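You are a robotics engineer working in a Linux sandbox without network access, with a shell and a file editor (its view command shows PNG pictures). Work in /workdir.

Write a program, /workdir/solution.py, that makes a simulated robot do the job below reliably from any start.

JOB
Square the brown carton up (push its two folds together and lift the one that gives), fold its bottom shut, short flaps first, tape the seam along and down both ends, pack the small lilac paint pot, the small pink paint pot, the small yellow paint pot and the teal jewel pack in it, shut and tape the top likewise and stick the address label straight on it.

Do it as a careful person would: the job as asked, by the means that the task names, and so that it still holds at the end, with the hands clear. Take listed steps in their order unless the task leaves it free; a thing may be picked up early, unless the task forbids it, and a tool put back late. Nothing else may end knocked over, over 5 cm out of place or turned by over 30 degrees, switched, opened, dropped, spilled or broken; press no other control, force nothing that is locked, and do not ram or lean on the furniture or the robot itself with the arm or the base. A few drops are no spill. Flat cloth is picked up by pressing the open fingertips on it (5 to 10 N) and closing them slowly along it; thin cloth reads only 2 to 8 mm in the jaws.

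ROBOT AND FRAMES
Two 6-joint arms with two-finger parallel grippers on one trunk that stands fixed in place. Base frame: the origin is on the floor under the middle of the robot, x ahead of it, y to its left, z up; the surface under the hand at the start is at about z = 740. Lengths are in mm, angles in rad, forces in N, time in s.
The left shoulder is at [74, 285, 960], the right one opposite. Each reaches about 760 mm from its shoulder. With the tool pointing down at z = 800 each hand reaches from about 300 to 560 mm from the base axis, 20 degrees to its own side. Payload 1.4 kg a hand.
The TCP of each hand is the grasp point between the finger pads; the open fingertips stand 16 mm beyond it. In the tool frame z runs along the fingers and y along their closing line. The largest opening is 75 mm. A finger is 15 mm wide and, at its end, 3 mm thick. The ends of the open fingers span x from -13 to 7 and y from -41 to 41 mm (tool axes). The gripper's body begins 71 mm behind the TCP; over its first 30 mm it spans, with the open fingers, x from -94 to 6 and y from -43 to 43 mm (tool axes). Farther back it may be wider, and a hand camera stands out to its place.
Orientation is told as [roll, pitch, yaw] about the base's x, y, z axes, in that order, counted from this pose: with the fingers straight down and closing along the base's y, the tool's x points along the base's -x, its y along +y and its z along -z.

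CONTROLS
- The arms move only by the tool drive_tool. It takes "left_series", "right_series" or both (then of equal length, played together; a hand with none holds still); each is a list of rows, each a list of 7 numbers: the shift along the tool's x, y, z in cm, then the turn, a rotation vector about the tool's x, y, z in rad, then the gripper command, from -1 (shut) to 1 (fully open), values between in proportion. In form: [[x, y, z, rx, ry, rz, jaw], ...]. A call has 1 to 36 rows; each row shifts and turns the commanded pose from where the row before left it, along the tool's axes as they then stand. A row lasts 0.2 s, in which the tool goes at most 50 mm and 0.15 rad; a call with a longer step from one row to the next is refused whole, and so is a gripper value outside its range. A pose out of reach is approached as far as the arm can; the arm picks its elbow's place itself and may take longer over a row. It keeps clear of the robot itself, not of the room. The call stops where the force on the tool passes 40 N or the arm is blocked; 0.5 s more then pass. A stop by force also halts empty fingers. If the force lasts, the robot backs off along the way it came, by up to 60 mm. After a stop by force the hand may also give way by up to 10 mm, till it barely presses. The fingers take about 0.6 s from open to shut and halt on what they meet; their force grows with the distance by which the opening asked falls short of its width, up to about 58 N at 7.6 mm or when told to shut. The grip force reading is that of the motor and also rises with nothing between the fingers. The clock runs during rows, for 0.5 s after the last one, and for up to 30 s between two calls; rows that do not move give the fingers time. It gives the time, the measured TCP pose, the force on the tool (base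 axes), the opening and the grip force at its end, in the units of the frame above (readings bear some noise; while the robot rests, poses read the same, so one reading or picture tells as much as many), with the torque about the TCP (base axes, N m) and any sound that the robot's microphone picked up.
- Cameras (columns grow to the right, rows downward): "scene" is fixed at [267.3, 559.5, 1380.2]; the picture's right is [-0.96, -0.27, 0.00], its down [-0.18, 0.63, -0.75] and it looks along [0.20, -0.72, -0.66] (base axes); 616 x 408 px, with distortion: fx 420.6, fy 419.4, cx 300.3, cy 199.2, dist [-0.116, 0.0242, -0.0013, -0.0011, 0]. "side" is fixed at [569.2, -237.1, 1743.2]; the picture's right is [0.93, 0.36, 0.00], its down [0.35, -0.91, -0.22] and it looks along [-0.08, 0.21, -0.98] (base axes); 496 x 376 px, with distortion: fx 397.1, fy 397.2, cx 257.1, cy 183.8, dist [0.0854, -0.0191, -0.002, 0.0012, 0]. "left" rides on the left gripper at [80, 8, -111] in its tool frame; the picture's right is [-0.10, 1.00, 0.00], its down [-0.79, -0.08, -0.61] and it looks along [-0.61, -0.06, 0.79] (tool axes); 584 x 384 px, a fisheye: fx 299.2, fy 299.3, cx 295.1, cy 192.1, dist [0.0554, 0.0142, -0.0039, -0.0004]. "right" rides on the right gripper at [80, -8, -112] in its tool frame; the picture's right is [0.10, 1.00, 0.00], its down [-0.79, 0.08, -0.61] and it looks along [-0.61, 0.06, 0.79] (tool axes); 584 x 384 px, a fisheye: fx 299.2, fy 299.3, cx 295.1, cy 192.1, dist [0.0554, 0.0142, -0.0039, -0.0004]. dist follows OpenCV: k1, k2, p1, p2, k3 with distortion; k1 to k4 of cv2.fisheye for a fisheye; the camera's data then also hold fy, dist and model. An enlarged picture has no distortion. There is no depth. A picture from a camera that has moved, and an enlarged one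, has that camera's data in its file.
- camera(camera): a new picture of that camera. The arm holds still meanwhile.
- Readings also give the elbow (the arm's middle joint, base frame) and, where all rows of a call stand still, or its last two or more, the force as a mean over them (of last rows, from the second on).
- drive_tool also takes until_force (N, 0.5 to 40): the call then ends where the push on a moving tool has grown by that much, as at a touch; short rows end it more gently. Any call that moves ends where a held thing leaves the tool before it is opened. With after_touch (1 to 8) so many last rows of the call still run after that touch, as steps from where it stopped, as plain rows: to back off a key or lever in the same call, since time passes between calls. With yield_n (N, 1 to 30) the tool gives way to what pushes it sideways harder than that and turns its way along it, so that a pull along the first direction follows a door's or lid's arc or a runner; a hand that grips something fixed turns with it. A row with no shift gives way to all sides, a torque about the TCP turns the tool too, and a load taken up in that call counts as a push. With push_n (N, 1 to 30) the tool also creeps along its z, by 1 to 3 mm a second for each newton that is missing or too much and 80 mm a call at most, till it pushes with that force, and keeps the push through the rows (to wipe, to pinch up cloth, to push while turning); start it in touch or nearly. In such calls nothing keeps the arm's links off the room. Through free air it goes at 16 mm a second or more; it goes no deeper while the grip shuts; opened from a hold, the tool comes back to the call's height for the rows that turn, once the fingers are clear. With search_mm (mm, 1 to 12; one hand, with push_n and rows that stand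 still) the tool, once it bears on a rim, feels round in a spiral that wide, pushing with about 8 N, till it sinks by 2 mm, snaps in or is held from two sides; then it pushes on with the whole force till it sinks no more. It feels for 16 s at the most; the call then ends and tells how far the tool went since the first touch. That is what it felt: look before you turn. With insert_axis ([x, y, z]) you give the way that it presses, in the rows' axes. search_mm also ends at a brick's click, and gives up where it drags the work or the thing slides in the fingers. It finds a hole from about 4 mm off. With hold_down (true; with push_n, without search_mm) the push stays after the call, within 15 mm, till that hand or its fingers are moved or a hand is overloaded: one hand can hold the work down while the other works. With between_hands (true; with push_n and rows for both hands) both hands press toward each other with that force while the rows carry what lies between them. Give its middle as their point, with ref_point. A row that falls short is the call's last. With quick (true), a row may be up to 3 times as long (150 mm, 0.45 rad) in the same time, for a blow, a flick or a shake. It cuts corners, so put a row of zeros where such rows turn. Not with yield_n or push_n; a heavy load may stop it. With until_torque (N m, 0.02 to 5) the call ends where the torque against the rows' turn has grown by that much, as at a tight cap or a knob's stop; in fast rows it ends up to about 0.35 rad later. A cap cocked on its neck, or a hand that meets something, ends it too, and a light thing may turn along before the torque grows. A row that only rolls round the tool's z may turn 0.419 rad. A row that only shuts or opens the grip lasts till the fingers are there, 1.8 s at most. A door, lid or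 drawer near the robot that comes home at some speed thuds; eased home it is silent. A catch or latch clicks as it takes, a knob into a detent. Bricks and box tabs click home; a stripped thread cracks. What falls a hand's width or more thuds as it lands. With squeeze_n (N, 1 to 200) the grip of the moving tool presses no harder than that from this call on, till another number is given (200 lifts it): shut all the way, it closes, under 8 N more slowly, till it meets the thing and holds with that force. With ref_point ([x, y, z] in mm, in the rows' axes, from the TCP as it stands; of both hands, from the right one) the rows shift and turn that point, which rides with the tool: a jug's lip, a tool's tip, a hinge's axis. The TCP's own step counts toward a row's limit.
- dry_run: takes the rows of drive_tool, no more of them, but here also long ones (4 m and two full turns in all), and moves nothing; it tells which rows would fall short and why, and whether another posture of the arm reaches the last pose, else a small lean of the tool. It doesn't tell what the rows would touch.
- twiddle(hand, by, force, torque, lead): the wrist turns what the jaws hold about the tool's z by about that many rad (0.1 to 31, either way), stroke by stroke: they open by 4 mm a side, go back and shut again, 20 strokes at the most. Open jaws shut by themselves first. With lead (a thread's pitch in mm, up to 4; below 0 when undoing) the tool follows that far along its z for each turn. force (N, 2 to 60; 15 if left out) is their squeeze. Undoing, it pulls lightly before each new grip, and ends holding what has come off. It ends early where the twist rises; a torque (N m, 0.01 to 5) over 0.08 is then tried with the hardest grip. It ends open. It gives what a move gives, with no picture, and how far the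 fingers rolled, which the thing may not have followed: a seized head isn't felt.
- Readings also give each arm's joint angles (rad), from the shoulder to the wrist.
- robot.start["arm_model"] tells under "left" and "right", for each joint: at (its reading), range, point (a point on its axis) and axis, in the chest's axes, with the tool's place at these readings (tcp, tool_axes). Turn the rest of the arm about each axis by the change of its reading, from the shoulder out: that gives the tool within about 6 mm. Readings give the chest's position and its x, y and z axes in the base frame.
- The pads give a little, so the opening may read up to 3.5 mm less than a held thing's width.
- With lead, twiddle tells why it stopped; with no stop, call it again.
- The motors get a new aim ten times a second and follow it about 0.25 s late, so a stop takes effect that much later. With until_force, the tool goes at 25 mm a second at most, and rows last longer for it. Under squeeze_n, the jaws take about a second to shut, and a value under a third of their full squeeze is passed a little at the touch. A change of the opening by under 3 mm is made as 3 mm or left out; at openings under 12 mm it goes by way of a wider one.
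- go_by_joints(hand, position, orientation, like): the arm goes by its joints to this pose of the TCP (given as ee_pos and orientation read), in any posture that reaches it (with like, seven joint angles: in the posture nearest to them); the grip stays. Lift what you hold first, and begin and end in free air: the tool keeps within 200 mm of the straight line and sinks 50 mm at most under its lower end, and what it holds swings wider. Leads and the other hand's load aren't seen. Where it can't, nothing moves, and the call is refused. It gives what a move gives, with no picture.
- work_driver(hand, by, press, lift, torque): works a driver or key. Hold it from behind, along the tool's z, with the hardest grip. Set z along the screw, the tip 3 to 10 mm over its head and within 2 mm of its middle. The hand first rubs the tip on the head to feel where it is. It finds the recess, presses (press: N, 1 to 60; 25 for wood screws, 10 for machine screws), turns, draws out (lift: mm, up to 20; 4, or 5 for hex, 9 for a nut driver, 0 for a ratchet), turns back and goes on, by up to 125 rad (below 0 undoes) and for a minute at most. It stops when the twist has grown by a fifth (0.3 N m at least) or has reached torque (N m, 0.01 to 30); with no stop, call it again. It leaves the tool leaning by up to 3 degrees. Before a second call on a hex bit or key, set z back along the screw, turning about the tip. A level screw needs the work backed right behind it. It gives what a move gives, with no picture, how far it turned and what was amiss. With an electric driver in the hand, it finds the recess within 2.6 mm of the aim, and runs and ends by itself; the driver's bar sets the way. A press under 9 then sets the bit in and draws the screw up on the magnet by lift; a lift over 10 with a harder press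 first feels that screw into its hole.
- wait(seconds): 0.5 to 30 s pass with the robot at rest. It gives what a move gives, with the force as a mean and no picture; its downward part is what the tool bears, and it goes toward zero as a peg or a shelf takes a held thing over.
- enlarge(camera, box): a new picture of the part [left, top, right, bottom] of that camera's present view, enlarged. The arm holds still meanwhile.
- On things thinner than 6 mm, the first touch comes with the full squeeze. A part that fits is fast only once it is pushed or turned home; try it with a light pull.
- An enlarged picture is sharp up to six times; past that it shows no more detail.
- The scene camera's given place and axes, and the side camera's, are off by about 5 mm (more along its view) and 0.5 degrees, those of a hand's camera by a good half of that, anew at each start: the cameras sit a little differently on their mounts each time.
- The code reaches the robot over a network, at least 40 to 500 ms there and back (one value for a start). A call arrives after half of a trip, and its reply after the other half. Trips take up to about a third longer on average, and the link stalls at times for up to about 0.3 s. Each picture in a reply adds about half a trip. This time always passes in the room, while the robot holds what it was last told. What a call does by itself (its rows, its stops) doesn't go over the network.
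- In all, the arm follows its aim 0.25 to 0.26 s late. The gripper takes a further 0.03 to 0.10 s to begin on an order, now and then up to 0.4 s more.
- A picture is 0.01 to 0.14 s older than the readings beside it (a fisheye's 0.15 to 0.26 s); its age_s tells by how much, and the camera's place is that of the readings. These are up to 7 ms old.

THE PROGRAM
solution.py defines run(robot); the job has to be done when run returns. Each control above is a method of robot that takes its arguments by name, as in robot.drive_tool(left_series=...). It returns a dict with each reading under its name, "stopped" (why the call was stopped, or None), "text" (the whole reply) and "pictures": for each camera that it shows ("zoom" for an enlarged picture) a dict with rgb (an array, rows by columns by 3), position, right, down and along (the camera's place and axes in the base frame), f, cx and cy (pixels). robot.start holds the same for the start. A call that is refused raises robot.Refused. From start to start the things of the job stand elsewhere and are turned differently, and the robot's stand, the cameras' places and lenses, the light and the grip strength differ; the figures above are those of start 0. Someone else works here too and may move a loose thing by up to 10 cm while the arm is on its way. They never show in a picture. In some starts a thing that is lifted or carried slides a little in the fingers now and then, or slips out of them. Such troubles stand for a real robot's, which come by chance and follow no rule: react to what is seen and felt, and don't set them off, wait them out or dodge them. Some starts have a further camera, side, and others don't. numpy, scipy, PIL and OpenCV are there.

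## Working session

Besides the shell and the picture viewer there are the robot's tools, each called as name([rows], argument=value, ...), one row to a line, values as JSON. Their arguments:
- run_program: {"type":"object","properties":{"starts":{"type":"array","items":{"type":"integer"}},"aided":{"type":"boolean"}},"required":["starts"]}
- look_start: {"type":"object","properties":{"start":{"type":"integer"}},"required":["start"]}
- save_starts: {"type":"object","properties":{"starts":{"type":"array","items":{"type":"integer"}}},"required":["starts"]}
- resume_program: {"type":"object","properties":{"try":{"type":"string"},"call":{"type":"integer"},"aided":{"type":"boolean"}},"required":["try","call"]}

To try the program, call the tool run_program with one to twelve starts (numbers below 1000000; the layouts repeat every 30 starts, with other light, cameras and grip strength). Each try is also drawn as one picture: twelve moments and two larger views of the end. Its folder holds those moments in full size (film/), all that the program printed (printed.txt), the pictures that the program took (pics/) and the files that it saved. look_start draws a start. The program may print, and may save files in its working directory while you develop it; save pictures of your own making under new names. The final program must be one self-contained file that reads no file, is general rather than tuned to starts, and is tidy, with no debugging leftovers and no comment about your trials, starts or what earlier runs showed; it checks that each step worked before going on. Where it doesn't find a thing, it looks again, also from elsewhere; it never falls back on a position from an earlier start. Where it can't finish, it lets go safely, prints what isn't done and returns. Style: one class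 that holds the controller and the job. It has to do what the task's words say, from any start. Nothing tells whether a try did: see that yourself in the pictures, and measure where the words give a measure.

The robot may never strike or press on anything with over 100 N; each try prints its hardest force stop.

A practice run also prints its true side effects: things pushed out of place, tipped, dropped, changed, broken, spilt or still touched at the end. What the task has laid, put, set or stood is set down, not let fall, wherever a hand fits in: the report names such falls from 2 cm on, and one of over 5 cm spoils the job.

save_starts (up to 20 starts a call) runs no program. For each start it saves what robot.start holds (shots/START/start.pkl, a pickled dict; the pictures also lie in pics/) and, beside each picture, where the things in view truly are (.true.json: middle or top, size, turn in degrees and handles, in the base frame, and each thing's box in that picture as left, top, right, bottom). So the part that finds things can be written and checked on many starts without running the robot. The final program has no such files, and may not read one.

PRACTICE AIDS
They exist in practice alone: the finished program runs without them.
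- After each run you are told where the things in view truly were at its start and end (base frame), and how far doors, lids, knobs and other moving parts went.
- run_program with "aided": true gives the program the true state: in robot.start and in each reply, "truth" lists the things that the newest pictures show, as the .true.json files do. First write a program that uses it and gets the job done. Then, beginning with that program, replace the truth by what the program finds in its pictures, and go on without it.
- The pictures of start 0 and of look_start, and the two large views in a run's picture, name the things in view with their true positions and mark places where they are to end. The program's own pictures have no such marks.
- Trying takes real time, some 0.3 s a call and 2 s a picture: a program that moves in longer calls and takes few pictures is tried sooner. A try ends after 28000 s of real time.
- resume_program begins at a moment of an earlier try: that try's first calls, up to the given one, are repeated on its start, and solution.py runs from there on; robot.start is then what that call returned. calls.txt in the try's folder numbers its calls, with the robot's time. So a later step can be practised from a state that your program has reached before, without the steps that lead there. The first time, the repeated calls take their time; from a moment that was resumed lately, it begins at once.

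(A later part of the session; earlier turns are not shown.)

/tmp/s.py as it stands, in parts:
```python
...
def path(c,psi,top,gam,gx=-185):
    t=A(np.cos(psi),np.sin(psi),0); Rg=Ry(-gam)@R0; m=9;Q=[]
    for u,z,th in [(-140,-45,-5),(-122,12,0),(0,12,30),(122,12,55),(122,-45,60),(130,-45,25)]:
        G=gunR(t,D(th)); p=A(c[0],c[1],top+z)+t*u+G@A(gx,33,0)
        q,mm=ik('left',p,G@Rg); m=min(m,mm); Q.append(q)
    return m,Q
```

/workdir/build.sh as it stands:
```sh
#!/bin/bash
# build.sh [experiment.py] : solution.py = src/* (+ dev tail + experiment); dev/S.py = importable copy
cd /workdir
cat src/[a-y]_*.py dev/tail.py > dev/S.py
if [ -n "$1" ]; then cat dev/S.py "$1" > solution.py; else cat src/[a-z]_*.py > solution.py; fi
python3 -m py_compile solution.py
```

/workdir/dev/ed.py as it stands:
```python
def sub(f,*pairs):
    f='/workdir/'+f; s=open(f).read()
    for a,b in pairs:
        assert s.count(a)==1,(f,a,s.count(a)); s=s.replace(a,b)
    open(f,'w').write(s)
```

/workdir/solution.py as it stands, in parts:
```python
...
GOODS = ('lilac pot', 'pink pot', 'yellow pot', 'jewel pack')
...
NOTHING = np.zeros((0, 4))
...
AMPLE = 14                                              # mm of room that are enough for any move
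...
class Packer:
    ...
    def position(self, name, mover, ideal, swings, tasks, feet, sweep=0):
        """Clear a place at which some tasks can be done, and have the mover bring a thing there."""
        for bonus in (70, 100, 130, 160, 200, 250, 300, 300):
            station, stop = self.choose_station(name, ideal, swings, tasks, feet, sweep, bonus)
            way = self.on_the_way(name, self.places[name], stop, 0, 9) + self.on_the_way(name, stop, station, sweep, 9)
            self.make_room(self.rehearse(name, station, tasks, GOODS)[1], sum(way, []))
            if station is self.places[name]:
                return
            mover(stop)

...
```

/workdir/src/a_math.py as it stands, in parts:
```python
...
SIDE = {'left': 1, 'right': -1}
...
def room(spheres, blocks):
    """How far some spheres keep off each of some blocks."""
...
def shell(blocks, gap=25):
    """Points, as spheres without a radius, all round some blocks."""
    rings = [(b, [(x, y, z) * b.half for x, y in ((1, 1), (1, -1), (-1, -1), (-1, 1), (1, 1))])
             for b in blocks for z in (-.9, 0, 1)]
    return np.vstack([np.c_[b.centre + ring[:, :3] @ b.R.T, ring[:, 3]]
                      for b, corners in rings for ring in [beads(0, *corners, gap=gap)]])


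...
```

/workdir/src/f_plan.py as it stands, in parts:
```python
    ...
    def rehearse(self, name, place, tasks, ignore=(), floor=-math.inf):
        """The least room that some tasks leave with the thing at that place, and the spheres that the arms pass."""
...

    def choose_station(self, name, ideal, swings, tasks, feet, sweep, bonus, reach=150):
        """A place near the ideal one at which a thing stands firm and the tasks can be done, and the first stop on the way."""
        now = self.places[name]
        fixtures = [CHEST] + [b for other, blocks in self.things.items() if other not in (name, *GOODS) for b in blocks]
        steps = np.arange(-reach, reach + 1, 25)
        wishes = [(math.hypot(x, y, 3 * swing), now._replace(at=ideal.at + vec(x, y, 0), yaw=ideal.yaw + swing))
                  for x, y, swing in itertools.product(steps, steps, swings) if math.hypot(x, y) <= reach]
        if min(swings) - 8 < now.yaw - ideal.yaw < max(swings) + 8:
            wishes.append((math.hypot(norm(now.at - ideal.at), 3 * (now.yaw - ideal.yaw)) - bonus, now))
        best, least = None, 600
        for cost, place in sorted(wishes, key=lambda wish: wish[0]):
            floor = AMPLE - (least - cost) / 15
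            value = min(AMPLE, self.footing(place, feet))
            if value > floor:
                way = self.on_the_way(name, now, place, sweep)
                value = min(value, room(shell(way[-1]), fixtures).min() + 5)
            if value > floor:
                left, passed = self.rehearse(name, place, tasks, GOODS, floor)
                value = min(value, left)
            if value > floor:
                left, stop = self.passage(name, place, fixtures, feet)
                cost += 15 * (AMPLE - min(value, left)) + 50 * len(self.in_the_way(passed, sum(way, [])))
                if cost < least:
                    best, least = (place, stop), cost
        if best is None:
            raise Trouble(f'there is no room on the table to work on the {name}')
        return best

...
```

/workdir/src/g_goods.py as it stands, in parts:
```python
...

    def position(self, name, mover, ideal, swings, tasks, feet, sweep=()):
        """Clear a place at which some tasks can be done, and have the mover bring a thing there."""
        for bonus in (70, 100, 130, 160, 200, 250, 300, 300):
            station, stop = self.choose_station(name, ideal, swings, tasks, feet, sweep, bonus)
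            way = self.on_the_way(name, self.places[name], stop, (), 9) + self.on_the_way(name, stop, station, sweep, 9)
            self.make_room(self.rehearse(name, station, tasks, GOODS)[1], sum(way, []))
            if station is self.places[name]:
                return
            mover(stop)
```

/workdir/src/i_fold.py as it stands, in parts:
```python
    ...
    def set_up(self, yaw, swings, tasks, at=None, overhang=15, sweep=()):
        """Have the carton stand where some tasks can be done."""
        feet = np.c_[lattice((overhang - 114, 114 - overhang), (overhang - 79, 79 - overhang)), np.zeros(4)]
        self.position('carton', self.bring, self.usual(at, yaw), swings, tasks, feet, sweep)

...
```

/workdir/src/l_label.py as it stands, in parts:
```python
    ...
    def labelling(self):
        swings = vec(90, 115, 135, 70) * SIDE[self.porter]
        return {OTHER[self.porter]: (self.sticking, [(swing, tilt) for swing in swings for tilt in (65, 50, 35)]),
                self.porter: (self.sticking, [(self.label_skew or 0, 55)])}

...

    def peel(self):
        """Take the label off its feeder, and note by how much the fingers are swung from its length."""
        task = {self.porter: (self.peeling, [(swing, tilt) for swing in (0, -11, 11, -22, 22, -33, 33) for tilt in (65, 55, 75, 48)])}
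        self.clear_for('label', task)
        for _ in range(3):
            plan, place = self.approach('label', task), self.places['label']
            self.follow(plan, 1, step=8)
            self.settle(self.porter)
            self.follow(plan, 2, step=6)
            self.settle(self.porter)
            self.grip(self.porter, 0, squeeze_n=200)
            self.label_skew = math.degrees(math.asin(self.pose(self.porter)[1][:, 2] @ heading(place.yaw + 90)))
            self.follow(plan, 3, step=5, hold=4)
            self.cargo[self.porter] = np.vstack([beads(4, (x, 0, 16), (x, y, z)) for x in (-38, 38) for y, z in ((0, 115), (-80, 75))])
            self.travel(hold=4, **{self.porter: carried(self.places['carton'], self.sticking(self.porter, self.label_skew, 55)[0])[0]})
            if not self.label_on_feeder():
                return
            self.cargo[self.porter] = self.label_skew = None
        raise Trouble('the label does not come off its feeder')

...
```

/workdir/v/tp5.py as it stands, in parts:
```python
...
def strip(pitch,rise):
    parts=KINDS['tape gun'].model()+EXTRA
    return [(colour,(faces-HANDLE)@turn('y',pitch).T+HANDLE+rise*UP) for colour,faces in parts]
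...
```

View /workdir/v/a.png

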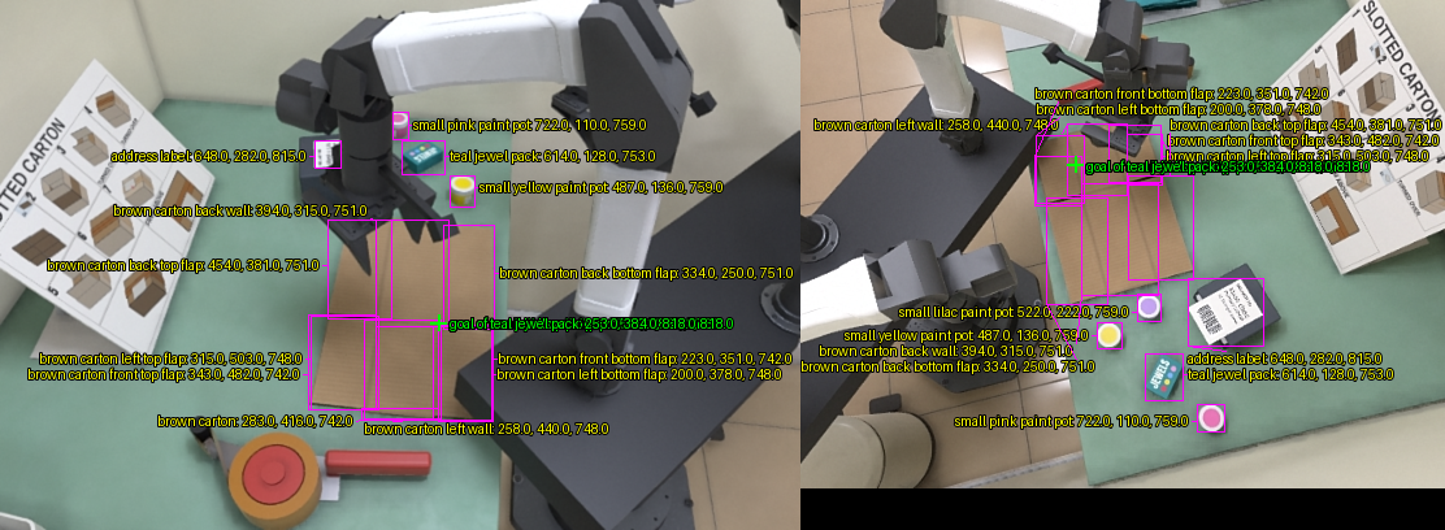

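```bash
cd /workdir; grep -n "self.position(\|set_up(" src/*.py; cat src/j_tape.py
```

```text
src/h_erect.py:155:                self.position('blank', self.slide_blank, ideal, range(-24, 25, 8), tasks, feet, TIPPED)
src/i_fold.py:56:    def set_up(self, yaw, swings, tasks, at=None, overhang=15, sweep=()):
src/i_fold.py:59:        self.position('carton', self.bring, self.usual(at, yaw), swings, tasks, feet, sweep)
src/i_fold.py:105:            self.set_up(90, (0, -5, 5, -10, 10, 15), [task])
src/i_fold.py:168:        self.set_up(28, range(-12, 19, 6), [task])
src/i_fold.py:177:            self.set_up(28, range(-12, 19, 6), [task, *later], sweep=sweep)
src/j_tape.py:89:            self.position('tape gun', self.swing_gun, ideal, range(-24, 17, 8), either, feet)
src/j_tape.py:131:                self.set_up(28, range(-12, 19, 6), [self.taping()])
src/k_pack.py:50:                    self.set_up(25, range(-24, 25, 6), [self.turning()], sweep=ROLLED)
src/k_pack.py:137:            self.set_up(yaw, (-10, 0, 10), [self.packing(vec(29, 35 * side), hold)], spot, overhang=35)
src/l_label.py:67:            self.set_up(-25 * SIDE[self.porter], range(-24, 25, 6), [self.labelling()])
    # ------------------------------------------------------------ the tape gun
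    # It lies with its handle toward the robot, but tapes only when held with the hand turned half round.
    # So it is first swung round on the table, to a rest where the hand can take it either way.

    @staticmethod
    def gripping(hand, azimuth, tilt):
        way = Way(HANDLE + vec(min(tilt, 0) * 1.5, 0, 0), aim(azimuth, tilt), 55, STILL)
        return [shifted(way, 75 * UP)], [shifted(way, 35 * UP)], [way]

    def hold_gun(self, p, R):
        """Note the left hand's pose in the frame of the gun that it holds."""
        self.gun_grip = p, R
        self.load['left'] = 4.3, (vec(-127, 33, 765) - p) @ R
        self.contact['left'] = (ROLLER - p) @ R
        self.cargo['left'] = gun_cargo(p, R)

    def holds_gun(self):
        """Whether the left hand still has it; if not, the hand makes way and the gun is looked for."""
        if self.load['left'] and not 18 < self.width('left') < 27:
            self.drop_gun(self.gun_under_hand())
            self.inspect('tape gun', ['left'])
        return self.load['left'] is not None

    def gun_under_hand(self):
        (p, R), (grip, axes) = self.pose('left'), self.gun_grip
        yaw = bearing(R @ axes[0])
        return Place((p - turn('z', yaw) @ grip) * (1, 1, 0), yaw)

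    def drop_gun(self, place):
        self.load['left'], self.cargo['left'], self.contact['left'] = None, None, 10 * UP
        self.gun_grip = GUN_GRIP
        self.move(left=Way(force=STILL), hold=1)
        self.grip('left', 55)
        self.note('tape gun', place)
        if self.goal['left'].p[2] < 900:
            self.move(left=shifted(self.goal['left'], 75 * UP), step=15)

    def grasp_gun(self, recipe, styles):
        """Take the gun by its handle and lift it a little; False if it does not come."""
        plan = self.approach('tape gun', {'left': (recipe, styles)})
        self.follow(plan, 1, step=15)
        self.settle('left')
        self.follow(plan, 2, step=6)
        self.settle('left', tries=1)
        self.grip('left', 0, squeeze_n=200)
        place, (p, R) = self.forget('tape gun'), self.pose('left')
        G, planned = turn('z', place.yaw), plan['left'][2][0]
        self.hold_gun(((p - place.at) @ G) * (1, 0, 1) + HANDLE * (0, 1, 0), G.T @ planned.R)
        if 18 < self.width('left') < 27:
            self.move(left=shifted(self.goal['left'], 22 * UP), step=6, hold=2)
        return self.holds_gun()

    def lay_gun(self, place):
        grip, axes = self.gun_grip
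        way = carried(place, [Way(vec(*grip[:2], max(grip[2], GUN_GRIP[0][2])), axes, 0, STILL)])[0]
        if self.holds_gun() and norm(self.goal['left'].p - way.p) > 30:
            with contextlib.suppress(Slipped):
                self.travel(left=shifted(way, 60 * UP))
        if self.holds_gun():
            self.move(left=shifted(way, 22 * UP), step=8)
            self.settle('left', tries=1)
            self.move(left=shifted(way, 2 * UP), step=6)
            self.relieve('left')
            self.drop_gun(place)

    def swing_gun(self, station):
        def carrying(hand, *style):
            legs = self.gripping(hand, *style)
            return (*legs, towed(legs[2][0], self.places['tape gun'], station))

        start = self.places['tape gun']
        if self.grasp_gun(carrying, [(0, tilt) for tilt in GUN_TILTS] + [(180, 6)]):
            way = Way(self.gun_grip[0] + 22 * UP, self.gun_grip[1], 0, STILL)
            ways = carried(start, towed(way, start, station))
            for part in (ways[1:3], ways[3:]):
                self.move(left=part, step=14, swing=.07)
                if not self.holds_gun():
                    return
            self.lay_gun(station)
            self.locate('tape gun', ['left'])

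    def fetch_gun(self):
        """Take the gun with the hand turned half round."""
        either = [{'left': (self.gripping, styles)} for styles in ([(180, 6)], [(0, tilt) for tilt in GUN_TILTS])]
        feet = vec([(-230, 33, 0), (-105, 90, 0), (-105, 20, 0), (-45, 20, 0)])
        yaw = 70 + self.table.yaw / 3 + self.inward[1] / 5
        ideal = Place(vec(310, 290 + self.table.yaw, 0) + self.inward - turn('z', yaw) @ HANDLE * (1, 1, 0), yaw)
        for _ in range(4):
            self.position('tape gun', self.swing_gun, ideal, range(-24, 17, 8), either, feet)
            self.gun_rest = self.places['tape gun']
            if self.grasp_gun(self.gripping, [(180, 6)]):
                return
        raise Trouble('the tape gun does not come up')

    def return_gun(self):
        """Put the gun back as it lay at first."""
        for _ in range(4):
            now = self.inspect('tape gun', ['left'])
            if norm(now.at - self.gun_home.at) < 20 and abs(now.yaw - self.gun_home.yaw) < 8:
                return
            self.swing_gun(self.gun_rest if now.yaw > self.gun_rest.yaw + 20 else self.gun_home)
        raise Trouble('the tape gun is not back in its place')

    def feel_gun(self):
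        """Measure how the gun sits in the hand; the scene camera has the last word on where its roller is.

        Returns whether it still sits as it was taken; if not, it has swung down in the fingers.
        """
        def sitting(pitch):
            rough = fit(views, held_gun, Place(STILL, 0, (pitch, 0)), (4, .5, 1, 4), 8)
            fine = fit(views[1:], held_gun, rough, (1, .7, 1, 3), 8)
            return rough.match + fine.match, fine

        (p, R), (grip, axes) = self.pose('left'), self.gun_grip
        views = [view._replace(at=grip + axes @ R.T @ (view.at - p), R=axes @ R.T @ view.R)
                 for view in map(self.look, ('left', 'scene'))]
        merit, place = sitting(1.5)
        firm = place.match > .36 and place.shape[1] - 1.6 * place.shape[0] > -4.5
        if not firm:
            merit, place = max(map(sitting, (4, 7, 10, *range(14, 47, 4))), key=lambda found: found[0])
        if merit > .55:
            swung = turn('z', place.yaw) @ turn('y', place.shape[0])
            origin = place.at + turn('z', place.yaw) @ (HANDLE + place.shape[1] * UP) - swung @ HANDLE
            self.hold_gun((grip - origin) @ swung, swung.T @ axes)
        return firm

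    def ready_gun(self):
        """Hold the gun over the carton; where it has swung in the fingers, take it anew."""
        for allowed in (0, 0, 12, 20, 20):
            if self.load['left'] is None:
                self.set_up(28, range(-12, 19, 6), [self.taping()])
                self.station = self.places['carton']
                self.fetch_gun()
            self.stand_by('right')
            with contextlib.suppress(Slipped):
                self.travel(hold=4, left=carried(self.places['carton'], self.rolling('left')[0])[0])
            if self.holds_gun():
                if self.feel_gun() or norm(rot_vector(self.gun_grip[1].T @ aim(180, 6))) < deg(allowed):
                    return
                self.lay_gun(self.gun_rest)
        raise Trouble('the tape gun does not stay in the fingers')

    # ------------------------------------------------------------ taping
    # The tape sticks only where the roller presses on the seam. It is heard to rip off the roll as it is laid,
    # and to snap where the strip parts.

    def roller(self, x, z, tilt, ahead=0, down=0):
        """The way that has the roller's middle at x along the seam and z above it, the gun leaning ahead by the tilt."""
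        grip, axes = self.gun_grip
        G = turn('y', tilt) @ vec([0, -1, 0], [0, 0, 1], [-1, 0, 0])
        middle = vec(x, 0, self.places['carton'].shape[0] + 1.7 + z)
        return Way(middle + G @ (grip - ROLLER), G @ axes, 0, vec(ahead, 0, -down))

    def rolling(self, hand, drift=0):
        """The gun's start and its farthest poses; the drift allows for the carton's giving way to the right."""
        stops = ((-160, 75, 0), (-150, 21, 20), (-143, -50, 18), (-126, -50, 9), (-104, 12, 12), (100, 12, 46), (134, 6, 56),
                 (125, -66, 58), (132, -60, 25), (154, -60, 30), (154, 50, 30))
        cargo = gun_cargo(*self.gun_grip)
        first, *rest = (shifted(self.roller(*stop), vec(0, -drift, 0), cargo=cargo) for stop in stops)
        return [shifted(first, vec(0, 35, 0))], rest

    def barring(self, hand, azimuth):
        """The shut right fingers lie across both long flaps: first ahead of the roller, then behind it."""
        top = self.places['carton'].shape[0] + 1.7

        def bar(x, angle, force=0, lift=0, back=0):
            R = aim(azimuth, np.interp(angle, (45, 90), (78, 86)))
            across = np.interp(angle, (45, 90), (37, 25)) / math.sin(deg(azimuth)) - back
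            point = vec(x, 0, top + FLAP * math.cos(deg(angle)) + lift) + across * heading(azimuth)
            return Way(point - R @ vec(7, 0, 16), R, 0, -force * UP)

        def leave(x):
            return [bar(x, 90), bar(x, 90, lift=20), bar(x, 90, lift=45, back=90)]

        return ([bar(48, 45, lift=55)], [bar(48, 45, lift=18)], [bar(48, a, np.interp(a, (45, 90), (3, BAR))) for a in (45, 58, 68, 78, 90)],
                leave(48), [bar(-30, 90, lift=45, back=90), bar(-30, 90, lift=22), bar(-30, 90, BAR)], leave(-30))

    def taping(self, drift=10):
        return {'left': (self.rolling, [(drift,)]), 'right': (self.barring, [(73,), (68,), (64,), (81,)])}

    def roller_at(self):
        """Where the roller is: along the seam, to its left and above it."""
        p, R = self.pose('left')
        return (p + R @ self.contact['left'] - self.seam.at) @ turn('z', self.seam.yaw) - (self.places['carton'].shape[0] + 1.7) * UP

    def correct_seam(self, shift):
        self.seam = self.seam._replace(at=self.seam.at + turn('z', self.seam.yaw) @ shift)

    def roll(self, *stops, lays=False, step=5, aside=(), **options):
        """Take the roller through some stops, steering it toward the seam; returns whether it laid tape."""
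        rips, self.stop = self.heard.count('rip'), stops[-1]
        ways = [shifted(self.roller(*stop), vec(0, self.steer + y, 0)) for stop, y in itertools.zip_longest(stops, aside, fillvalue=0)]
        if self.move(left=carried(self.seam, ways), step=step, **options):
            raise Trouble('the tape gun is held up')
        self.steer = np.clip(self.steer - .5 * self.roller_at()[1], -7, 7)
        laid = self.heard.count('rip') > rips
        if lays and (not laid or 'snap' in self.heard):
            raise Trouble('the tape does not stick all along')
        return laid

    def round_edge(self, stops, sense):
        """Take the roller up (1) or down (-1) round an edge of the carton, and see that it gets there."""
        self.roll(*stops, step=6, hold=2)
        x, z, tilt = stops[-1][:3]
        for more in np.arange(1, 8) * .8:
            if (z - self.roller_at()[2]) * sense < 7:
                return
            self.roll((x, z, tilt, .5 + .7 * more * (sense < 0), -sense * more), hold=2)
        raise Trouble('the roller does not get round the edge')

    def tape_near_end(self, press):
        """Come down clear of the right arm, start the tape half way down the near wall, and roll it up and on to the flaps."""
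        self.roll((-152, 40, 18), (-150, 21, 20), (-145, -35, 18), (-143, -50, 18), step=18, aside=(26, 20, 4))
        self.settle('left')
        self.heard = ''
        taken = self.roll((-131, -50, 12, 1), (-126, -50, 9, press), hold=3)
        if not self.roll((-126, -26, 13, press)) and not taken:
            raise Trouble('the tape does not take')
        self.heard = ''
        for z in range(-20, 11, 5):
            laid, at = self.roll((-126, z, min(20, 24 + z * .4), press)), self.roller_at()
            if at[2] > (-28 if laid else -11):
                break
        if at[0] < -119:
            self.correct_seam(vec(max(at[0] + 125.5, -6), 0, 0))
        self.round_edge([(-127, z, 20, 1), (-125, 14, 18, .5), (-107, 16, 14, .5)], 1)
        self.roll((-105, 12, 12, .5, 4), (-104, 12, 12, .5, 10), (-50, 12, 12, .5, 12), lays=True)

    def tape_top(self):
        """Roll along the seam; as the gun leans over, its roller tends to the left."""
        for x, tilt in ((-8, 22), (34, 36), (76, 46)):
            self.correct_seam(vec(0, -1.3, 0))
            self.roll((x, 12, tilt, .5, 12), step=8, lays=True)

    def tape_far_end(self, press):
        """Roll the tape over the far edge and down the wall, then tip the gun back till its blade cuts."""
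        for x in range(92, 130, 4):
            self.roll((x, 12, 46, .5, 9))
            if self.roller_at()[0] > 97:
                break
        self.correct_seam(UP * np.clip(self.roller_at()[2] - 11, -8, 8))
        stops = [(104, 12, 48, .5, 1.5), (118, 13, 52, .5, .5), (135, 6, 56)]
        for z in (-13, -20, -27):
            self.round_edge(stops + [(135, z, 58)], -1)
            self.settle('left')
            self.roll((125, z, 58, -press), hold=3)
            rips = self.heard.count('rip')
            if self.roller_at()[0] > 120 or self.roller_at()[2] < -10:
                self.roll((125, z - 22, 58, -press))
                if self.roller_at()[2] < -14:
                    break
            stops = [(125, z, 58), (135, z, 58)]
        unbroken = 'snap' not in self.heard
        for z in range(-52, -81, -4):
            self.roll((125, z, 58, -press))
            if self.roller_at()[2] < -43:
                break
            unbroken = 'snap' not in self.heard
        if not unbroken or self.roller_at()[2] > -43 or self.heard.count('rip') == rips:
            raise Trouble('the tape does not stick down the far wall')
        for force in press * vec(1, 1.2, 1.4):
            self.roll(*((x, z + 3, tilt, -force) for x, tilt in ((125, 45), (127, 35), (132, 25))), hold=2)
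            if self.heard.endswith('snap'):
                return

    def lift_gun(self):
        x, z, tilt = self.stop[:3]
        out = x + np.sign(x) * 22 * (z < 0)
        lean_out, aside = (20, 25) if x < 0 else (30, 0)
        ways = self.roller(x, z, tilt), self.roller(out, z, lean_out), shifted(self.roller(out, 50, lean_out), vec(0, aside, 0))
        self.move(left=carried(self.seam, ways), step=10)

    def tape_seam(self, aside, press):
        """One run of the gun, so far to the left of where the seam is seen."""
        plan, place = self.approach('carton', self.taping(0)), self.places['carton']
        if norm(place.at - self.station.at) > 30 or self.follow(plan, 1, ['right'], step=15):
            raise Trouble('the carton does not stand right for taping')
        self.settle('right', tries=1)
        if self.follow(plan, 2, ['right'], step=7, hold=4):
            self.move(right=plan['right'][1] + plan['right'][0], step=12)
            raise Trouble('the right hand does not get the flaps down')
        self.expect(long=90)
        self.seam = self.note('carton', self.track(self.pictures_of(self.middle('carton')), 'carton') or self.places['carton'])
        bar, self.steer = self.moved_along(plan, place, self.seam)['right'], 0
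        self.correct_seam(vec(0, aside, 0))
        retreat = bar[2][::-1] + bar[1] + bar[0]
        try:
            self.tape_near_end(press)
            self.move(right=bar[3], step=15)
            retreat = bar[3][-1]
            self.tape_top()
            self.move(right=bar[4], step=12, hold=1)
            retreat = bar[5]
            self.tape_far_end(press)
        finally:
            self.lift_gun()
            self.move(right=retreat, step=12)

    def tape(self):
        """Run the gun over the seam until a strip lies on it from end to end; more gently if the carton slides."""
        press = 6.5
        for aside in (0, -4, 5, -9, 10):
            self.ready_gun()
            before = self.places['carton']
            try:
                return self.tape_seam(aside, press)
            except Trouble as trouble:
                print(f'Taping once more: {trouble}')
                self.stand_by('right')
                self.read_flaps(47, 90)
            place = self.places['carton']
            press = max(press - 1, 5) if norm(place.at - before.at) > 9 else min(press + .3, 7)
            if norm(place.at - self.station.at) > 15 or self.rehearse('carton', place, [self.taping(0)])[0] < 3:
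                self.lay_gun(self.gun_rest)
        raise Trouble('the tape does not stick')

    def close(self, end, later, sweep=()):
        """Fold and tape the end that is up, at a place that also suits the task that follows."""
        steps = self.fold_shorts, lambda: self.fold_longs([self.taping(), later], sweep), self.tape
        if self.closed[end] == 2:
            self.inspect('carton')
            self.read_flaps(5, 47, 90)
            self.closed[end] -= min(self.places['carton'].shape[2::2]) < 30
        for step in steps[self.closed[end]:]:
            step()
            self.closed[end] += 1
        if self.load['left']:
            self.stand_by('right')
            self.lay_gun(self.gun_rest)
        if min(self.inspect('carton').shape[2::2]) < 75:
            self.closed[end] = 2
            raise Trouble('the taped flaps have come up again')
```

```bash
cd /workdir; cp -r src v/src_pre_avoid; python3 - <<'E'
import sys; sys.path.insert(0,'dev')
from ed import sub
sub('src/f_plan.py',
('''    def choose_station(self, name, ideal, swings, tasks, feet, sweep, bonus, reach=150):
        """A place near the ideal one at which a thing stands firm and the tasks can be done, and the first stop on the way."""
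''','''    def choose_station(self, name, ideal, swings, tasks, feet, sweep, lane, bonus, reach=150):
        """A place near the ideal one at which a thing stands firm and the tasks can be done, and the first stop on the way.

        The lane, given as spheres, is left free for a hand that has to get past.
        """
'''),
('''room(shell(way[-1]), fixtures).min() + 5)''','''room(shell(way[-1]), fixtures).min() + 5, room(lane, way[-1]).min(initial=AMPLE) + 5)'''))
sub('src/g_goods.py',
('''tasks, feet, sweep=()):''','''tasks, feet, sweep=(), lane=NOTHING):'''),
('''tasks, feet, sweep, bonus)''','''tasks, feet, sweep, lane, bonus)'''))
sub('src/i_fold.py',
('''at=None, overhang=15, sweep=()):''','''at=None, overhang=15, **options):'''),
('''swings, tasks, feet, sweep)''','''swings, tasks, feet, **options)'''))
sub('src/l_label.py',
('''    def peel(self):
        """Take the label off its feeder, and note by how much the fingers are swung from its length."""
        task = {self.porter: (self.peeling, [(swing, tilt) for swing in (0, -11, 11, -22, 22, -33, 33) for tilt in (65, 55, 75, 48)])}
''','''    def peel(self, task):
        """Take the label off its feeder, and note by how much the fingers are swung from its length."""
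'''),
('''            self.set_up(-25 * SIDE[self.porter], range(-24, 25, 6), [self.labelling()])
            self.peel()
''','''            task = {self.porter: (self.peeling, [(swing, tilt) for swing in (0, -11, 11, -22, 22, -33, 33) for tilt in (65, 55, 75, 48)])}
            lane = self.rehearse('label', self.places['label'], [task], ('carton', *GOODS))[1]
            self.set_up(-25 * SIDE[self.porter], range(-24, 25 + 24 * (self.porter == 'left'), 6), [self.labelling()], lane=lane)
            self.peel(task)
'''))
E
grep -n "def room" -A8 src/a_math.py src/b*.py src/c*.py | head -30; ./build.sh; cp v/final_121.py solution.py; cd v; export OMP_NUM_THREADS=1; time python3 ../dev/ideal.py 15 24
```

```text
src/a_math.py:190:def room(spheres, blocks):
src/a_math.py-191-    """How far some spheres keep off each of some blocks."""
src/a_math.py-192-    if not blocks or not len(spheres):
src/a_math.py-193-        return np.full(len(blocks), math.inf)
src/a_math.py-194-    centre, R, half = (np.array(part) for part in zip(*blocks))
src/a_math.py-195-    beyond = abs((spheres[:, :3] - centre[:, None]) @ R) - half[:, None]
src/a_math.py-196-    outside = np.maximum(beyond, 0)
src/a_math.py-197-    return (np.sqrt((outside * outside).sum(-1)) + np.minimum(beyond.max(-1), 0) - spheres[:, 3]).min(1)
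src/a_math.py-198-
== 15: sim 1453 cpu 57: erect(387 280 101°)14 via(330 411 101°) cpu8; reloc yellow(490 129>380 640); reloc lilac(525 215>540 500); erect(412 280 101°)12;  !stand_by r:room-32; reloc jewel(616 121>400 500); reloc pink(725 104>280 520);  !open_blank r:room-24;  !stand_by l:blank-11; horts(437 130 95°)0; horts(437 130 95°)0 stay; longs(437 155 34°)5; 0.8; longs(437 155 34°)5 stay; y_gun(437 155 34°)5 stay; h_gun(304 665 104°)14 via(326 710 104°) cpu8;  !stand_by r:room-32; reloc pink(280 520>480 420); reloc jewel(400 500>440 540);  !stand_by r:room-32;  !watch r:room-30; pack(440 200 -19°)14;  !stand_by r:room-32; pack(440 200 -2°)14; 0.2;  !bring r:room-23; 0.5; 0.2; 1.0;  !stand_by r:room-32; horts(487 105 90°)4; 0.4; 0.2; 0.8; horts(487 105 90°)4 stay; longs(412 180 28°)4 cpu4; 0.6; longs(412 180 28°)4 stay;  !stand_by r:room-32;  !watch r:room-30; label(437 180 -25°)5; label(437 180 -25°)5 stay;  !stand_by r:room-32
== 24: sim 1137 cpu 22: erect(425 6 103°)14; horts(400 20 90°)14; longs(400 20 28°)14; 0.8; h_gun(408 465 70°)14; pack(380 -15 35°)14; pack(380 -15 52°)14; 0.4; 0.3; 0.8; horts(500 20 85°)14; longs(400 20 28°)14; 0.8
real	0m57.968s
user	1m19.833s
sys	0m0.160s
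```

```bash
cd /workdir; python3 - <<'E'
import sys; sys.path.insert(0,'dev')
from ed import sub
sub('src/l_label.py',("range(-24, 25 + 24 * (self.porter == 'left'), 6)","range(-24, 25, 6)"))
E
./build.sh; cp v/final_121.py solution.py; cat x/e2.py; cat dev/tail.py; cat dev/sm.sh; cd v; export OMP_NUM_THREADS=1; time python3 ../dev/ideal.py > mock122.txt; python3 - <<'E'
import re
def load(f):
    d={}
    for part in open(f).read().split('== ')[1:]:
        n=int(part.split(':')[0]); d[n]=[re.sub(r' cpu\d+','',x.strip()) for x in re.sub(r'^\d+: sim \d+ cpu \d+: ','',part).split(';')]
    return d
a,b=load('mock121.txt'),load('mock122.txt')
import difflib
for n in b:
    if n in a and n!=15:
        df=[l for l in difflib.ndiff(a[n],b[n]) if l[0] in '+-']
        print(n,df)
E
```

```text
def walls_seen(s):
    c = s.places['carton']; G = turn('z', c.yaw); z = c.shape[0] - 25
    for sgn in (-1, 1):
        P = c.at + G @ vec(sgn * 114, 0, z); best = []
        for hand in HANDS:
            for az in range(-120, 121, 15):
                for tilt in (20, 40, 60):
                    for off in (-40, -20, 0, 20, 40):
                        R = aim(az, tilt); o, A = s.mount[hand]; d = R @ A @ unit(vec(math.tan(deg(off)), -.25, 1)); w = Way(P - 250 * d - R @ o, R, OPEN)
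                        sc = -sgn * d @ G[:, 0]
                        if sc > .25 and s.solve(hand, w)[1] > .1: best.append((sc, hand, w))
        for sc, hand, w in sorted(best, key=lambda b: -b[0]):
            if s.ease(hand, [w]) > 14:
                s.travel(hold=5, **{hand: w}); s.look(hand); log('wall', sgn, hand, '%.2f' % sc, s.n); s.stand_by(hand); break
def run(robot):
    s = Dev(robot); spying(s); s.verbose = False; carry_on(s)
    for n in s.fixed: s.look(n)
    if len(s.done) == 8:
        with contextlib.suppress(Exception): walls_seen(s)


# ================================================================ DEV ONLY
import pickle, re, sys, os, time, traceback
np.set_printoptions(precision=1, suppress=True, linewidth=170)
LOG = open('log.txt', 'a')
def log(*a): print(*a, file=LOG, flush=True)
class Dev(Packer):
    n = 0; T = {}; verbose = False
    def call(s, control, **k):
        r = super().call(control, **k); s.n += 1
        s.T = dict(s.T, **{t['name']: t for t in r.get('truth', [])}); s.fresh = {t['name']: t for t in r.get('truth', [])}
        if 'left_ee_pos' in r:
            notes = [l for l in r['text'].split('\n') if l.strip() and not re.match(r'(t:|left_|right_|chest|left joints|right joints|pictures|hardest|stops so)', l)]
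            if (notes or r['stopped']) and not (len(notes) == 1 and 'rip' in notes[0]): log(f'#{s.n} note:', repr(r['stopped']), *notes)
        return r
    def move(s, left=None, right=None, **k):
        st = super().move(left, right, **k)
        if s.verbose: s.report(*[h for h, w in zip(HANDS, (left, right)) if w is not None])
        return st
    def look(s, name):
        v = super().look(name); os.makedirs('views', exist_ok=True); keep(f'views/{s.n:03d}_{name}', (v, s.fresh)); return v
    def report(s, *hands):
        for h in hands:
            p, R = s.pose(h); log(f'#{s.n}', h[0], 'at', p, 'err', p - s.goal[h].p, 'rot', np.degrees(rot_vector(R @ s.goal[h].R.T)), 'F', vec(s.reply.get(h + '_mean force', s.reply[h + '_ft_force'])), 'w', s.width(h))
    def save(s, name=''):
        d = {k: v for k, v in s.__dict__.items() if k not in ('robot', 'reply', 'spy', 'move')}
        pickle.dump(pack(d), open(f'st_{s.n}.pkl', 'wb')); log('== saved', name, 'at call', s.n, 't', s.reply['t'])
    def restore(s, run, n): s.__dict__.update(unpack(pickle.load(open(f'/workdir/runs/{run}/st_{n}.pkl', 'rb'))))
    def bl(s, *a):
        T = getattr(s, 'fresh', {}); o = ''
        for n, t in sorted(T.items(), key=lambda x: x[0].split()[::-1]):
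            if 'now' in t and abs(t['now']) > 1.5 and not (n.endswith('wall') and abs(t['now'] - 90) < 3): o += ' ' + ''.join(w[0] for w in n.split()[2:]).rstrip('f') + '=%d' % t['now']
        t = T.get('brown carton inside'); c = T.get('brown carton')
        log(f'#{s.n}', *a, 'T:', o, t and (t['top'], t['yaw']), c and c.get('tilt'))
def pack(x):
    if isinstance(x, tuple) and hasattr(x, '_fields'): return ('__nt__', type(x).__name__, [pack(v) for v in x])
    if isinstance(x, dict): return {k: pack(v) for k, v in x.items()}
    if isinstance(x, (list, tuple)): return type(x)(pack(v) for v in x)
    return x
def unpack(x):
    if isinstance(x, tuple) and len(x) == 3 and isinstance(x[0], str) and x[0] == '__nt__': return globals()[x[1]](*[unpack(v) for v in x[2]])
    if isinstance(x, dict): return {k: unpack(v) for k, v in x.items()}
    if isinstance(x, (list, tuple)): return type(x)(unpack(v) for v in x)
    return x
def keep(name, x): pickle.dump(pack(x), open(name + '.pkl', 'wb'))
def fetch(f): return unpack(pickle.load(open(f, 'rb')))
def resume(robot, run=None, n=0):
    s = Dev.__new__(Dev); s.robot = robot; s.reply = robot.start
    s.contact = dict.fromkeys(HANDS, 10 * UP); s.cargo = dict.fromkeys(HANDS); s.things = {}; s.adrift = set()
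    if run: s.restore(run, n); return s
    shots, s.mount, s.T, s.fixed = fetch('/workdir/runs/040_start24/shots.pkl'); s.error, s.clear = fetch('/workdir/v/err24.pkl')
    s.command, s.bias, s.load, s.n = {}, {}, dict.fromkeys(HANDS), n; s.goal = {h: Way(jaw=robot.start[h + '_width']) for h in HANDS}
    for h in HANDS:
        s.call('go_by_joints', hand=h, position=s.reply[h + '_ee_pos'], orientation=s.reply[h + '_orientation'])
    for h in HANDS: s.adopt(h)
    return s
def zoom(s, name, P, w=80):
    v = s.__dict__.setdefault('fx', {}).get(name) if name in s.fixed else None
    if v is None: v = s.fx[name] = s.look(name)
    hh, ww = v.rgb.shape[:2]; u, t = project(v, P); u = np.clip(u, w, ww - w); t = np.clip(t, w * hh / ww, hh - w * hh / ww)
    return s.call('enlarge', camera=name, box=[int(u - w), int(t - w * hh / ww), int(u + w), int(t + w * hh / ww)])['pictures']['zoom']
def boxT(s):
    t = s.T.get('brown carton inside'); return vec(t['top']), t['yaw']
def marg(h, ways): return min(inverse(h, w[0], w[1])[1] for w in ways)
def peek(s, hand, P, d, az, tilt, roll=0):
    "hand pose whose camera has P a little above its picture centre, d away"
    R = aim(az, tilt, roll); o, A = s.mount[hand]
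    return Way(vec(P) - R @ (A @ unit(vec(0, -.3, 1))) * d - R @ o, R, OPEN)
def ortho(v, o, G, x0, x1, y0, y1, z, k=.5):
    "plane z of frame (o,G); x to the right, y up; ticks every 10/50"
    im = lookup(v.rgb, project(v, grid(o + G @ vec(x0, y1, z), G[:, 0] * k, -G[:, 1] * k, (x1 - x0) / k, (y1 - y0) / k)), cv2.INTER_CUBIC).copy()
    for x in range(-(-x0 // 10) * 10, x1, 10):
        for y in range(-(-y0 // 10) * 10, y1, 10):
            cv2.circle(im, (int((x - x0) / k), int((y1 - y) / k)), 1 if x % 50 == 0 and y % 50 == 0 else 0, (255, 255, 0), -1)
        if x % 50 == 0: cv2.putText(im, str(x), (int((x - x0) / k) - 8, 10), 0, .33, (255, 255, 255))
    for y in range(-(-y0 // 50) * 50, y1, 50): cv2.putText(im, str(y), (0, int((y1 - y) / k) + 3), 0, .33, (255, 255, 255))
    return im
def show(ims, cols=2, name='a'):
    h, w = max(i.shape[0] for i in ims), max(i.shape[1] for i in ims); W = np.zeros((h * -(-len(ims) // cols), w * cols, 3), np.uint8)
    for k, i in enumerate(ims): W[k // cols * h:k // cols * h + i.shape[0], k % cols * w:k % cols * w + i.shape[1]] = i if i.ndim == 3 else i[..., None]
    cv2.imwrite(f'/workdir/v/{name}.png', W[:, :, ::-1])
def truth_of(T, name):
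    try:
        if name == 'tape gun':
            t = T['red tape gun']; return vec(t['centre']) + turn('z', t['yaw']) @ vec(141.5, -50, 0), t['yaw']
        if name == 'label': t = T['address label']; return vec(t['centre']), t['yaw'] + 90
        if name == 'blank': t = T['brown carton']; return vec(t['centre']), t['yaw'] + 180
        if 'carton' in name: t = T['brown carton inside']; return vec(t['top']), t['yaw']
        t = [v for k, v in T.items() if k.endswith(name.replace(' pot', ' paint pot'))][0]; return vec(t['centre']), t['yaw']
    except Exception: return None
def brief(a):
    if isinstance(a, Place): return '(%.0f %.0f %.0f°)' % (*a.at[:2], a.yaw)
    if isinstance(a, (float, np.floating)): return '%.0f' % a
    return str(a) if isinstance(a, (str, int)) else None
def traced(name):
    f = getattr(Packer, name)
    def g(s, *a, **k):
        s.depth = getattr(s, 'depth', 0) + 1; log(f'#{s.n} t{s.reply["t"]:.0f}', '>' * s.depth, name, *filter(None, map(brief, a)))
        try: r = f(s, *a, **k)
        finally: s.depth -= 1
        if name == 'choose_station': log('    station', brief(r[0]), 'stay' if r[0] is s.places[a[0]] else '' if r[1] is r[0] else 'via ' + brief(r[1]))
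        return r
    setattr(Dev, name, g)
def _note(s, name, p):
    if p.doubt is not None and sys._getframe(1).f_code.co_name in ('locate', 'approach', 'seek', 'map_table', 'tell_apart'):
        t = truth_of(getattr(s, 'fresh', {}), name)
        log(f'#{s.n}   saw', name, brief(p), vec(p.shape).round() if len(p.shape) else '', 'm%.2f' % p.match, *(('err', (p.at - t[0])[:2], '%.1f°' % wrap(p.yaw - t[1], 180) * ('pot' not in name)) if t else ()))
        if name in ('blank', 'carton', 'upended carton'): s.bl()
    return Packer.note(s, name, p)
Dev.note = _note
def _follow(s, plan, leg, hands=HANDS, **k):
    st = Packer.follow(s, plan, leg, hands, **k)
    if s.verbose is not None: log(f'#{s.n}   leg', leg, *[f'{h[0]} err {(s.pose(h)[0] - s.goal[h].p).round()} F {vec(s.reply[h + "_ft_force"]).round()} w{s.width(h):.0f}' for h in plan if h in hands], st or '')
    if getattr(s, 'spy', None): s.spy()
    return st
Dev.follow = _follow
for _n in ('choose_station relocate take convey seek inspect slide_blank open_blank tip_up draw_in ready_gun swing_gun grasp_gun bring spread fold_shorts fold_longs fetch_gun regrip_gun lay_gun tape tape_seam flip roll_over pack put_in lower_into withdraw set_down stick_label peel return_gun close').split():
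    if hasattr(Packer, _n): traced(_n)
def attempt(s, *steps):
    for step in steps:
        name, *a = step if isinstance(step, tuple) else (step,)
        try: getattr(s, name)(*a); s.depth = 0; s.save(name)
        except Exception as e:
            log(traceback.format_exc()[-900:]); print('FAILED', name, repr(e)); return False
    return True
def started(robot):
    s = Dev(robot); s.prepare(); s.save('mapped'); return s
def _map(s, shots):
    keep('shots', (shots, s.mount, s.T, s.fixed)); Packer.map_table(s, shots)
Dev.map_table = _map
def again(robot):
    "resume from the newest state saved on this start at this moment"
    import glob
    start = re.search(r'_start(\d+)', os.getcwd()).group(1)
    for f in sorted(glob.glob(f'/workdir/runs/*_start{start}/log.txt'), reverse=True):
        for n, t in re.findall(r'== saved .* at call (\d+) t ([\d.]+)', open(f).read()):
            if -.15 < robot.start['t'] - float(t) < 6:
                s = resume(robot, f.split('/')[-2], int(n)); [s.__dict__.setdefault(k, v) for k, v in dict(station=None, gun_rest=None, held=None, label_skew=None, slips=0, upset=False, adrift=set(), closed={'bottom': 0, 'top': 0}).items()]; s.depth = 0; s.packed = list(s.packed); log('resumed', f, n)
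                return s
    raise RuntimeError(f'no state at t {robot.start["t"]}')
def _persist(s, what, step, tries=3):
    def logged():
        try: step()
        except Exception as e:
            log('!! TROUBLE', what, repr(e)[:200], [(f.name, f.lineno) for f in traceback.extract_tb(e.__traceback__) if f.name not in ('g', 'logged', '<lambda>')][-6:]); raise
    if what in getattr(s, 'done', ()): return True
    if getattr(s, 'stop_after', None) in getattr(s, 'done', ()): return True
    ok = Packer.persist(s, what, logged, tries); s.depth = 0
    if ok and 'clear' not in what: s.done = [*getattr(s, 'done', ()), what]; s.save(what.split()[0] + ' ' + what.split()[-1])
    return ok
Dev.persist = _persist
def _saving(name):
    f = getattr(Dev, name)
    def g(s, *a, **k):
        r = f(s, *a, **k); d = s.depth; s.save(name); s.depth = d; return r
    setattr(Dev, name, g)
for _n in ('fold_shorts', 'fold_longs'): _saving(_n)
STEPS = ['find the things', 'square the carton up', 'shut and tape the bottom', 'turn the carton over', 'pack the goods', 'shut and tape the top', 'stick the label on', 'put the tape gun back']
def carry_on(s, first=None, last=None):
    "first, last: indices into STEPS"
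    if first is not None: s.done = STEPS[:first]
    s.stop_after = None if last is None else STEPS[last]; s.work()
def spying(s):
    def spy():
        f = [x.name for x in traceback.extract_stack()]
        if not {'take', 'relocate', 'slide_blank'} & set(f): 
            s.call('camera', camera='side' if 'side' in s.fixed and {'tape_seam', 'put_in'} & set(f) else 'scene'); s.bl()
            if 'put_in' in f and s.packed:
                with contextlib.suppress(Exception): inside(s, GOODS, s.fresh)
    s.spy = spy
def _feel(s):
    r = Packer.feel_gun(s); t = s.fresh.get('red tape gun'); (p, R), (g, A) = s.pose('left'), s.gun_grip
    log(f'#{s.n}   grip', g, 'turned', np.degrees(rot_vector(A @ aim(180, 0).T)), *(('centre err', (p + R @ A.T @ (vec(-141.5, 50, 769) - g) - vec(t['centre']))) if t else ())); return r
Dev.feel_gun = _feel
def inside(s, names=None, T=None):
    t = s.T['brown carton inside']; c, y = vec(t['top']), t['yaw']; Y = s.places['carton'].yaw
    log('   inside' if T is None else '     now', *[f'{n.split()[0]} {((r[0] - c * (1, 1, 0)) @ turn("z", Y + wrap(y - Y, 180))).round()}' + (' %d°' % wrap(r[1] - y, 180)) * ('jewel' in n) for n in names or s.packed for r in [truth_of(T or s.T, n)] if r and norm((r[0] - c)[:2]) < 130])
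def _put(s, *a, f=Dev.put_in):
    f(s, *a)
    if not hasattr(s, 'out'):
        with contextlib.suppress(Exception): inside(s)
        if len(s.packed) != 2: s.save('put')
Dev.put_in = _put
def _roll(s, *stops, **k):
    h = len(s.heard)
    try: return Packer.roll(s, *stops, **k)
    finally:
        A = turn('z', s.seam.yaw).T @ s.pose('left')[1] @ s.gun_grip[1].T
        if s.verbose is not None: log(f'#{s.n}     roll', vec(stops[-1]), 'at', s.roller_at().round(), 'lean %.0f' % math.degrees(math.atan2(-A[0, 0], -A[2, 0])), s.heard[h:].replace('heard: ', ''), true_roller(s) if tuple(stops[-1][:2]) in ((-126, -26), (-50, 12), (76, 12), (125, -35)) and s.verbose is not None else '')
def true_roller(s):
    try:
        heard = s.heard; s.call('camera', camera='scene'); s.heard = heard; T = s.fresh; end = 'top' if s.places['carton'].shape[0] < 880 else 'bottom'
        a, b = (vec(s.T[f'brown carton {w} {end} flap']['centre']) for w in ('front', 'back')); Y = s.seam.yaw + wrap(s.T['brown carton']['yaw'] + 90 * (abs(wrap(s.T['brown carton']['yaw'] - s.seam.yaw, 180)) > 45) - s.seam.yaw, 180)
        n = heading(Y + 90); g = T['red tape gun']; c, h = vec(g['centre']), vec(g['handles'][0]); m = (a + b) / 2
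        return 'TRUE y %.1f z %.0f roll %.1f seamerr %.1f yaw %.1f' % ((c - m) @ n - 1.52 * (h - c) @ n, g['foot_top_z'][0] + 12 - m[2] - 1.7, (h - c) @ n, (s.seam.at - m) @ n, s.seam.yaw - Y)
    except Exception as e: return repr(e)
Dev.roll = _roll
def _seam(s, *a, f=Dev.tape_seam):
    try: f(s, *a)
    except Trouble as e: log('!! tape pass failed:', e); raise
Dev.tape_seam = _seam
def rolling_log(s):
    "log the roller in the true carton's frame after each move of the left hand while it tapes"
    def move(left=None, right=None, **k):
        st = Dev.move(s, left, right, **k); f = [x.name for x in traceback.extract_stack()]
        if left is not None and 'tape_seam' in f and 'approach' not in f and 'travel' not in f:
            if getattr(s, 'zooming', 0): zoom(s, s.zooming, s.pose('left')[0] + s.pose('left')[1] @ s.contact['left'], 50)
            p, R = s.pose('left'); c, yaw = boxT(s); G = turn('z', s.places['carton'].yaw + wrap(yaw - s.places['carton'].yaw, 180)); top = s.places['carton'].shape[0] + 1.7
            A = G.T @ R @ s.gun_grip[1].T
            log(f'#{s.n}     roller', (p + R @ s.contact['left'] - vec(c[0], c[1], top)) @ G, 'lag', s.roller_lag(), 'lean %.0f axis' % math.degrees(math.atan2(-A[0, 0], -A[2, 0])), np.degrees(A[[0, 2], 2]), 'F', (vec(s.reply['left_ft_force']) @ G).round())
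        return st
    s.move = move
def midway(robot, run, n, **places):
    "resume at any moment from the state saved at call n, with things re-measured from the truth"
    s = resume(robot, run, n); s.depth = 0; s.verbose = False; s.slips = 0; s.upset = False; s.adrift = set(); s.__dict__.setdefault('closed', {'bottom': 0, 'top': 0})
    for h in HANDS: s.goal[h] = s.goal[h]._replace(jaw=robot.start[h + '_width']); s.adopt(h, False)
    for c in s.fixed: s.look(c)
    for g in GOODS:
        t = truth_of(s.T, g)
        if t and g in s.things and norm((t[0] - s.places[g].at)[:2]) > 15: s.note(g, Place(t[0] * (1, 1, 0), t[1]))
    for name, p in places.items(): s.note(name, p)
    return s
#!/bin/bash
# sm.sh run... : troubles and notes of runs
for r in "$@"; do echo "=== $r"; grep -E '!!|note:|inside|== saved (square|shut|turn|pack|stick)' /workdir/runs/$r/log.txt | grep -vE "note: None heard: (snap|rip|rip, snap|snap, rip)$" | sed 's/\. / /g; s/\.\]/]/g; s/\[ */[/g; s/  */ /g; s/ at call / /; s/== saved //; s/out of reach, approached as far as the arm can/OOR/' | awk '/inside/{last=$0; next} {if(last!="" && /^pack/){print last; last=""} print}' | cut -c1-${W:-170} | awk '/^(square|shut|turn|pack|stick)/{printf "%s; ", $0; n=1; next} {if(n)print ""; n=0; print} END{if(n)print ""}'; done
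0 []
1 []
2 []
3 []
4 []
6 ['+ label(400 70 37°)14']
7 []
9 []
11 []
13 []
24 []
real	6m58.891s
user	12m54.170s
sys	0m0.439s
```

```bash
cd /workdir; ./build.sh x/e2.py
```

```text
(no output)
```

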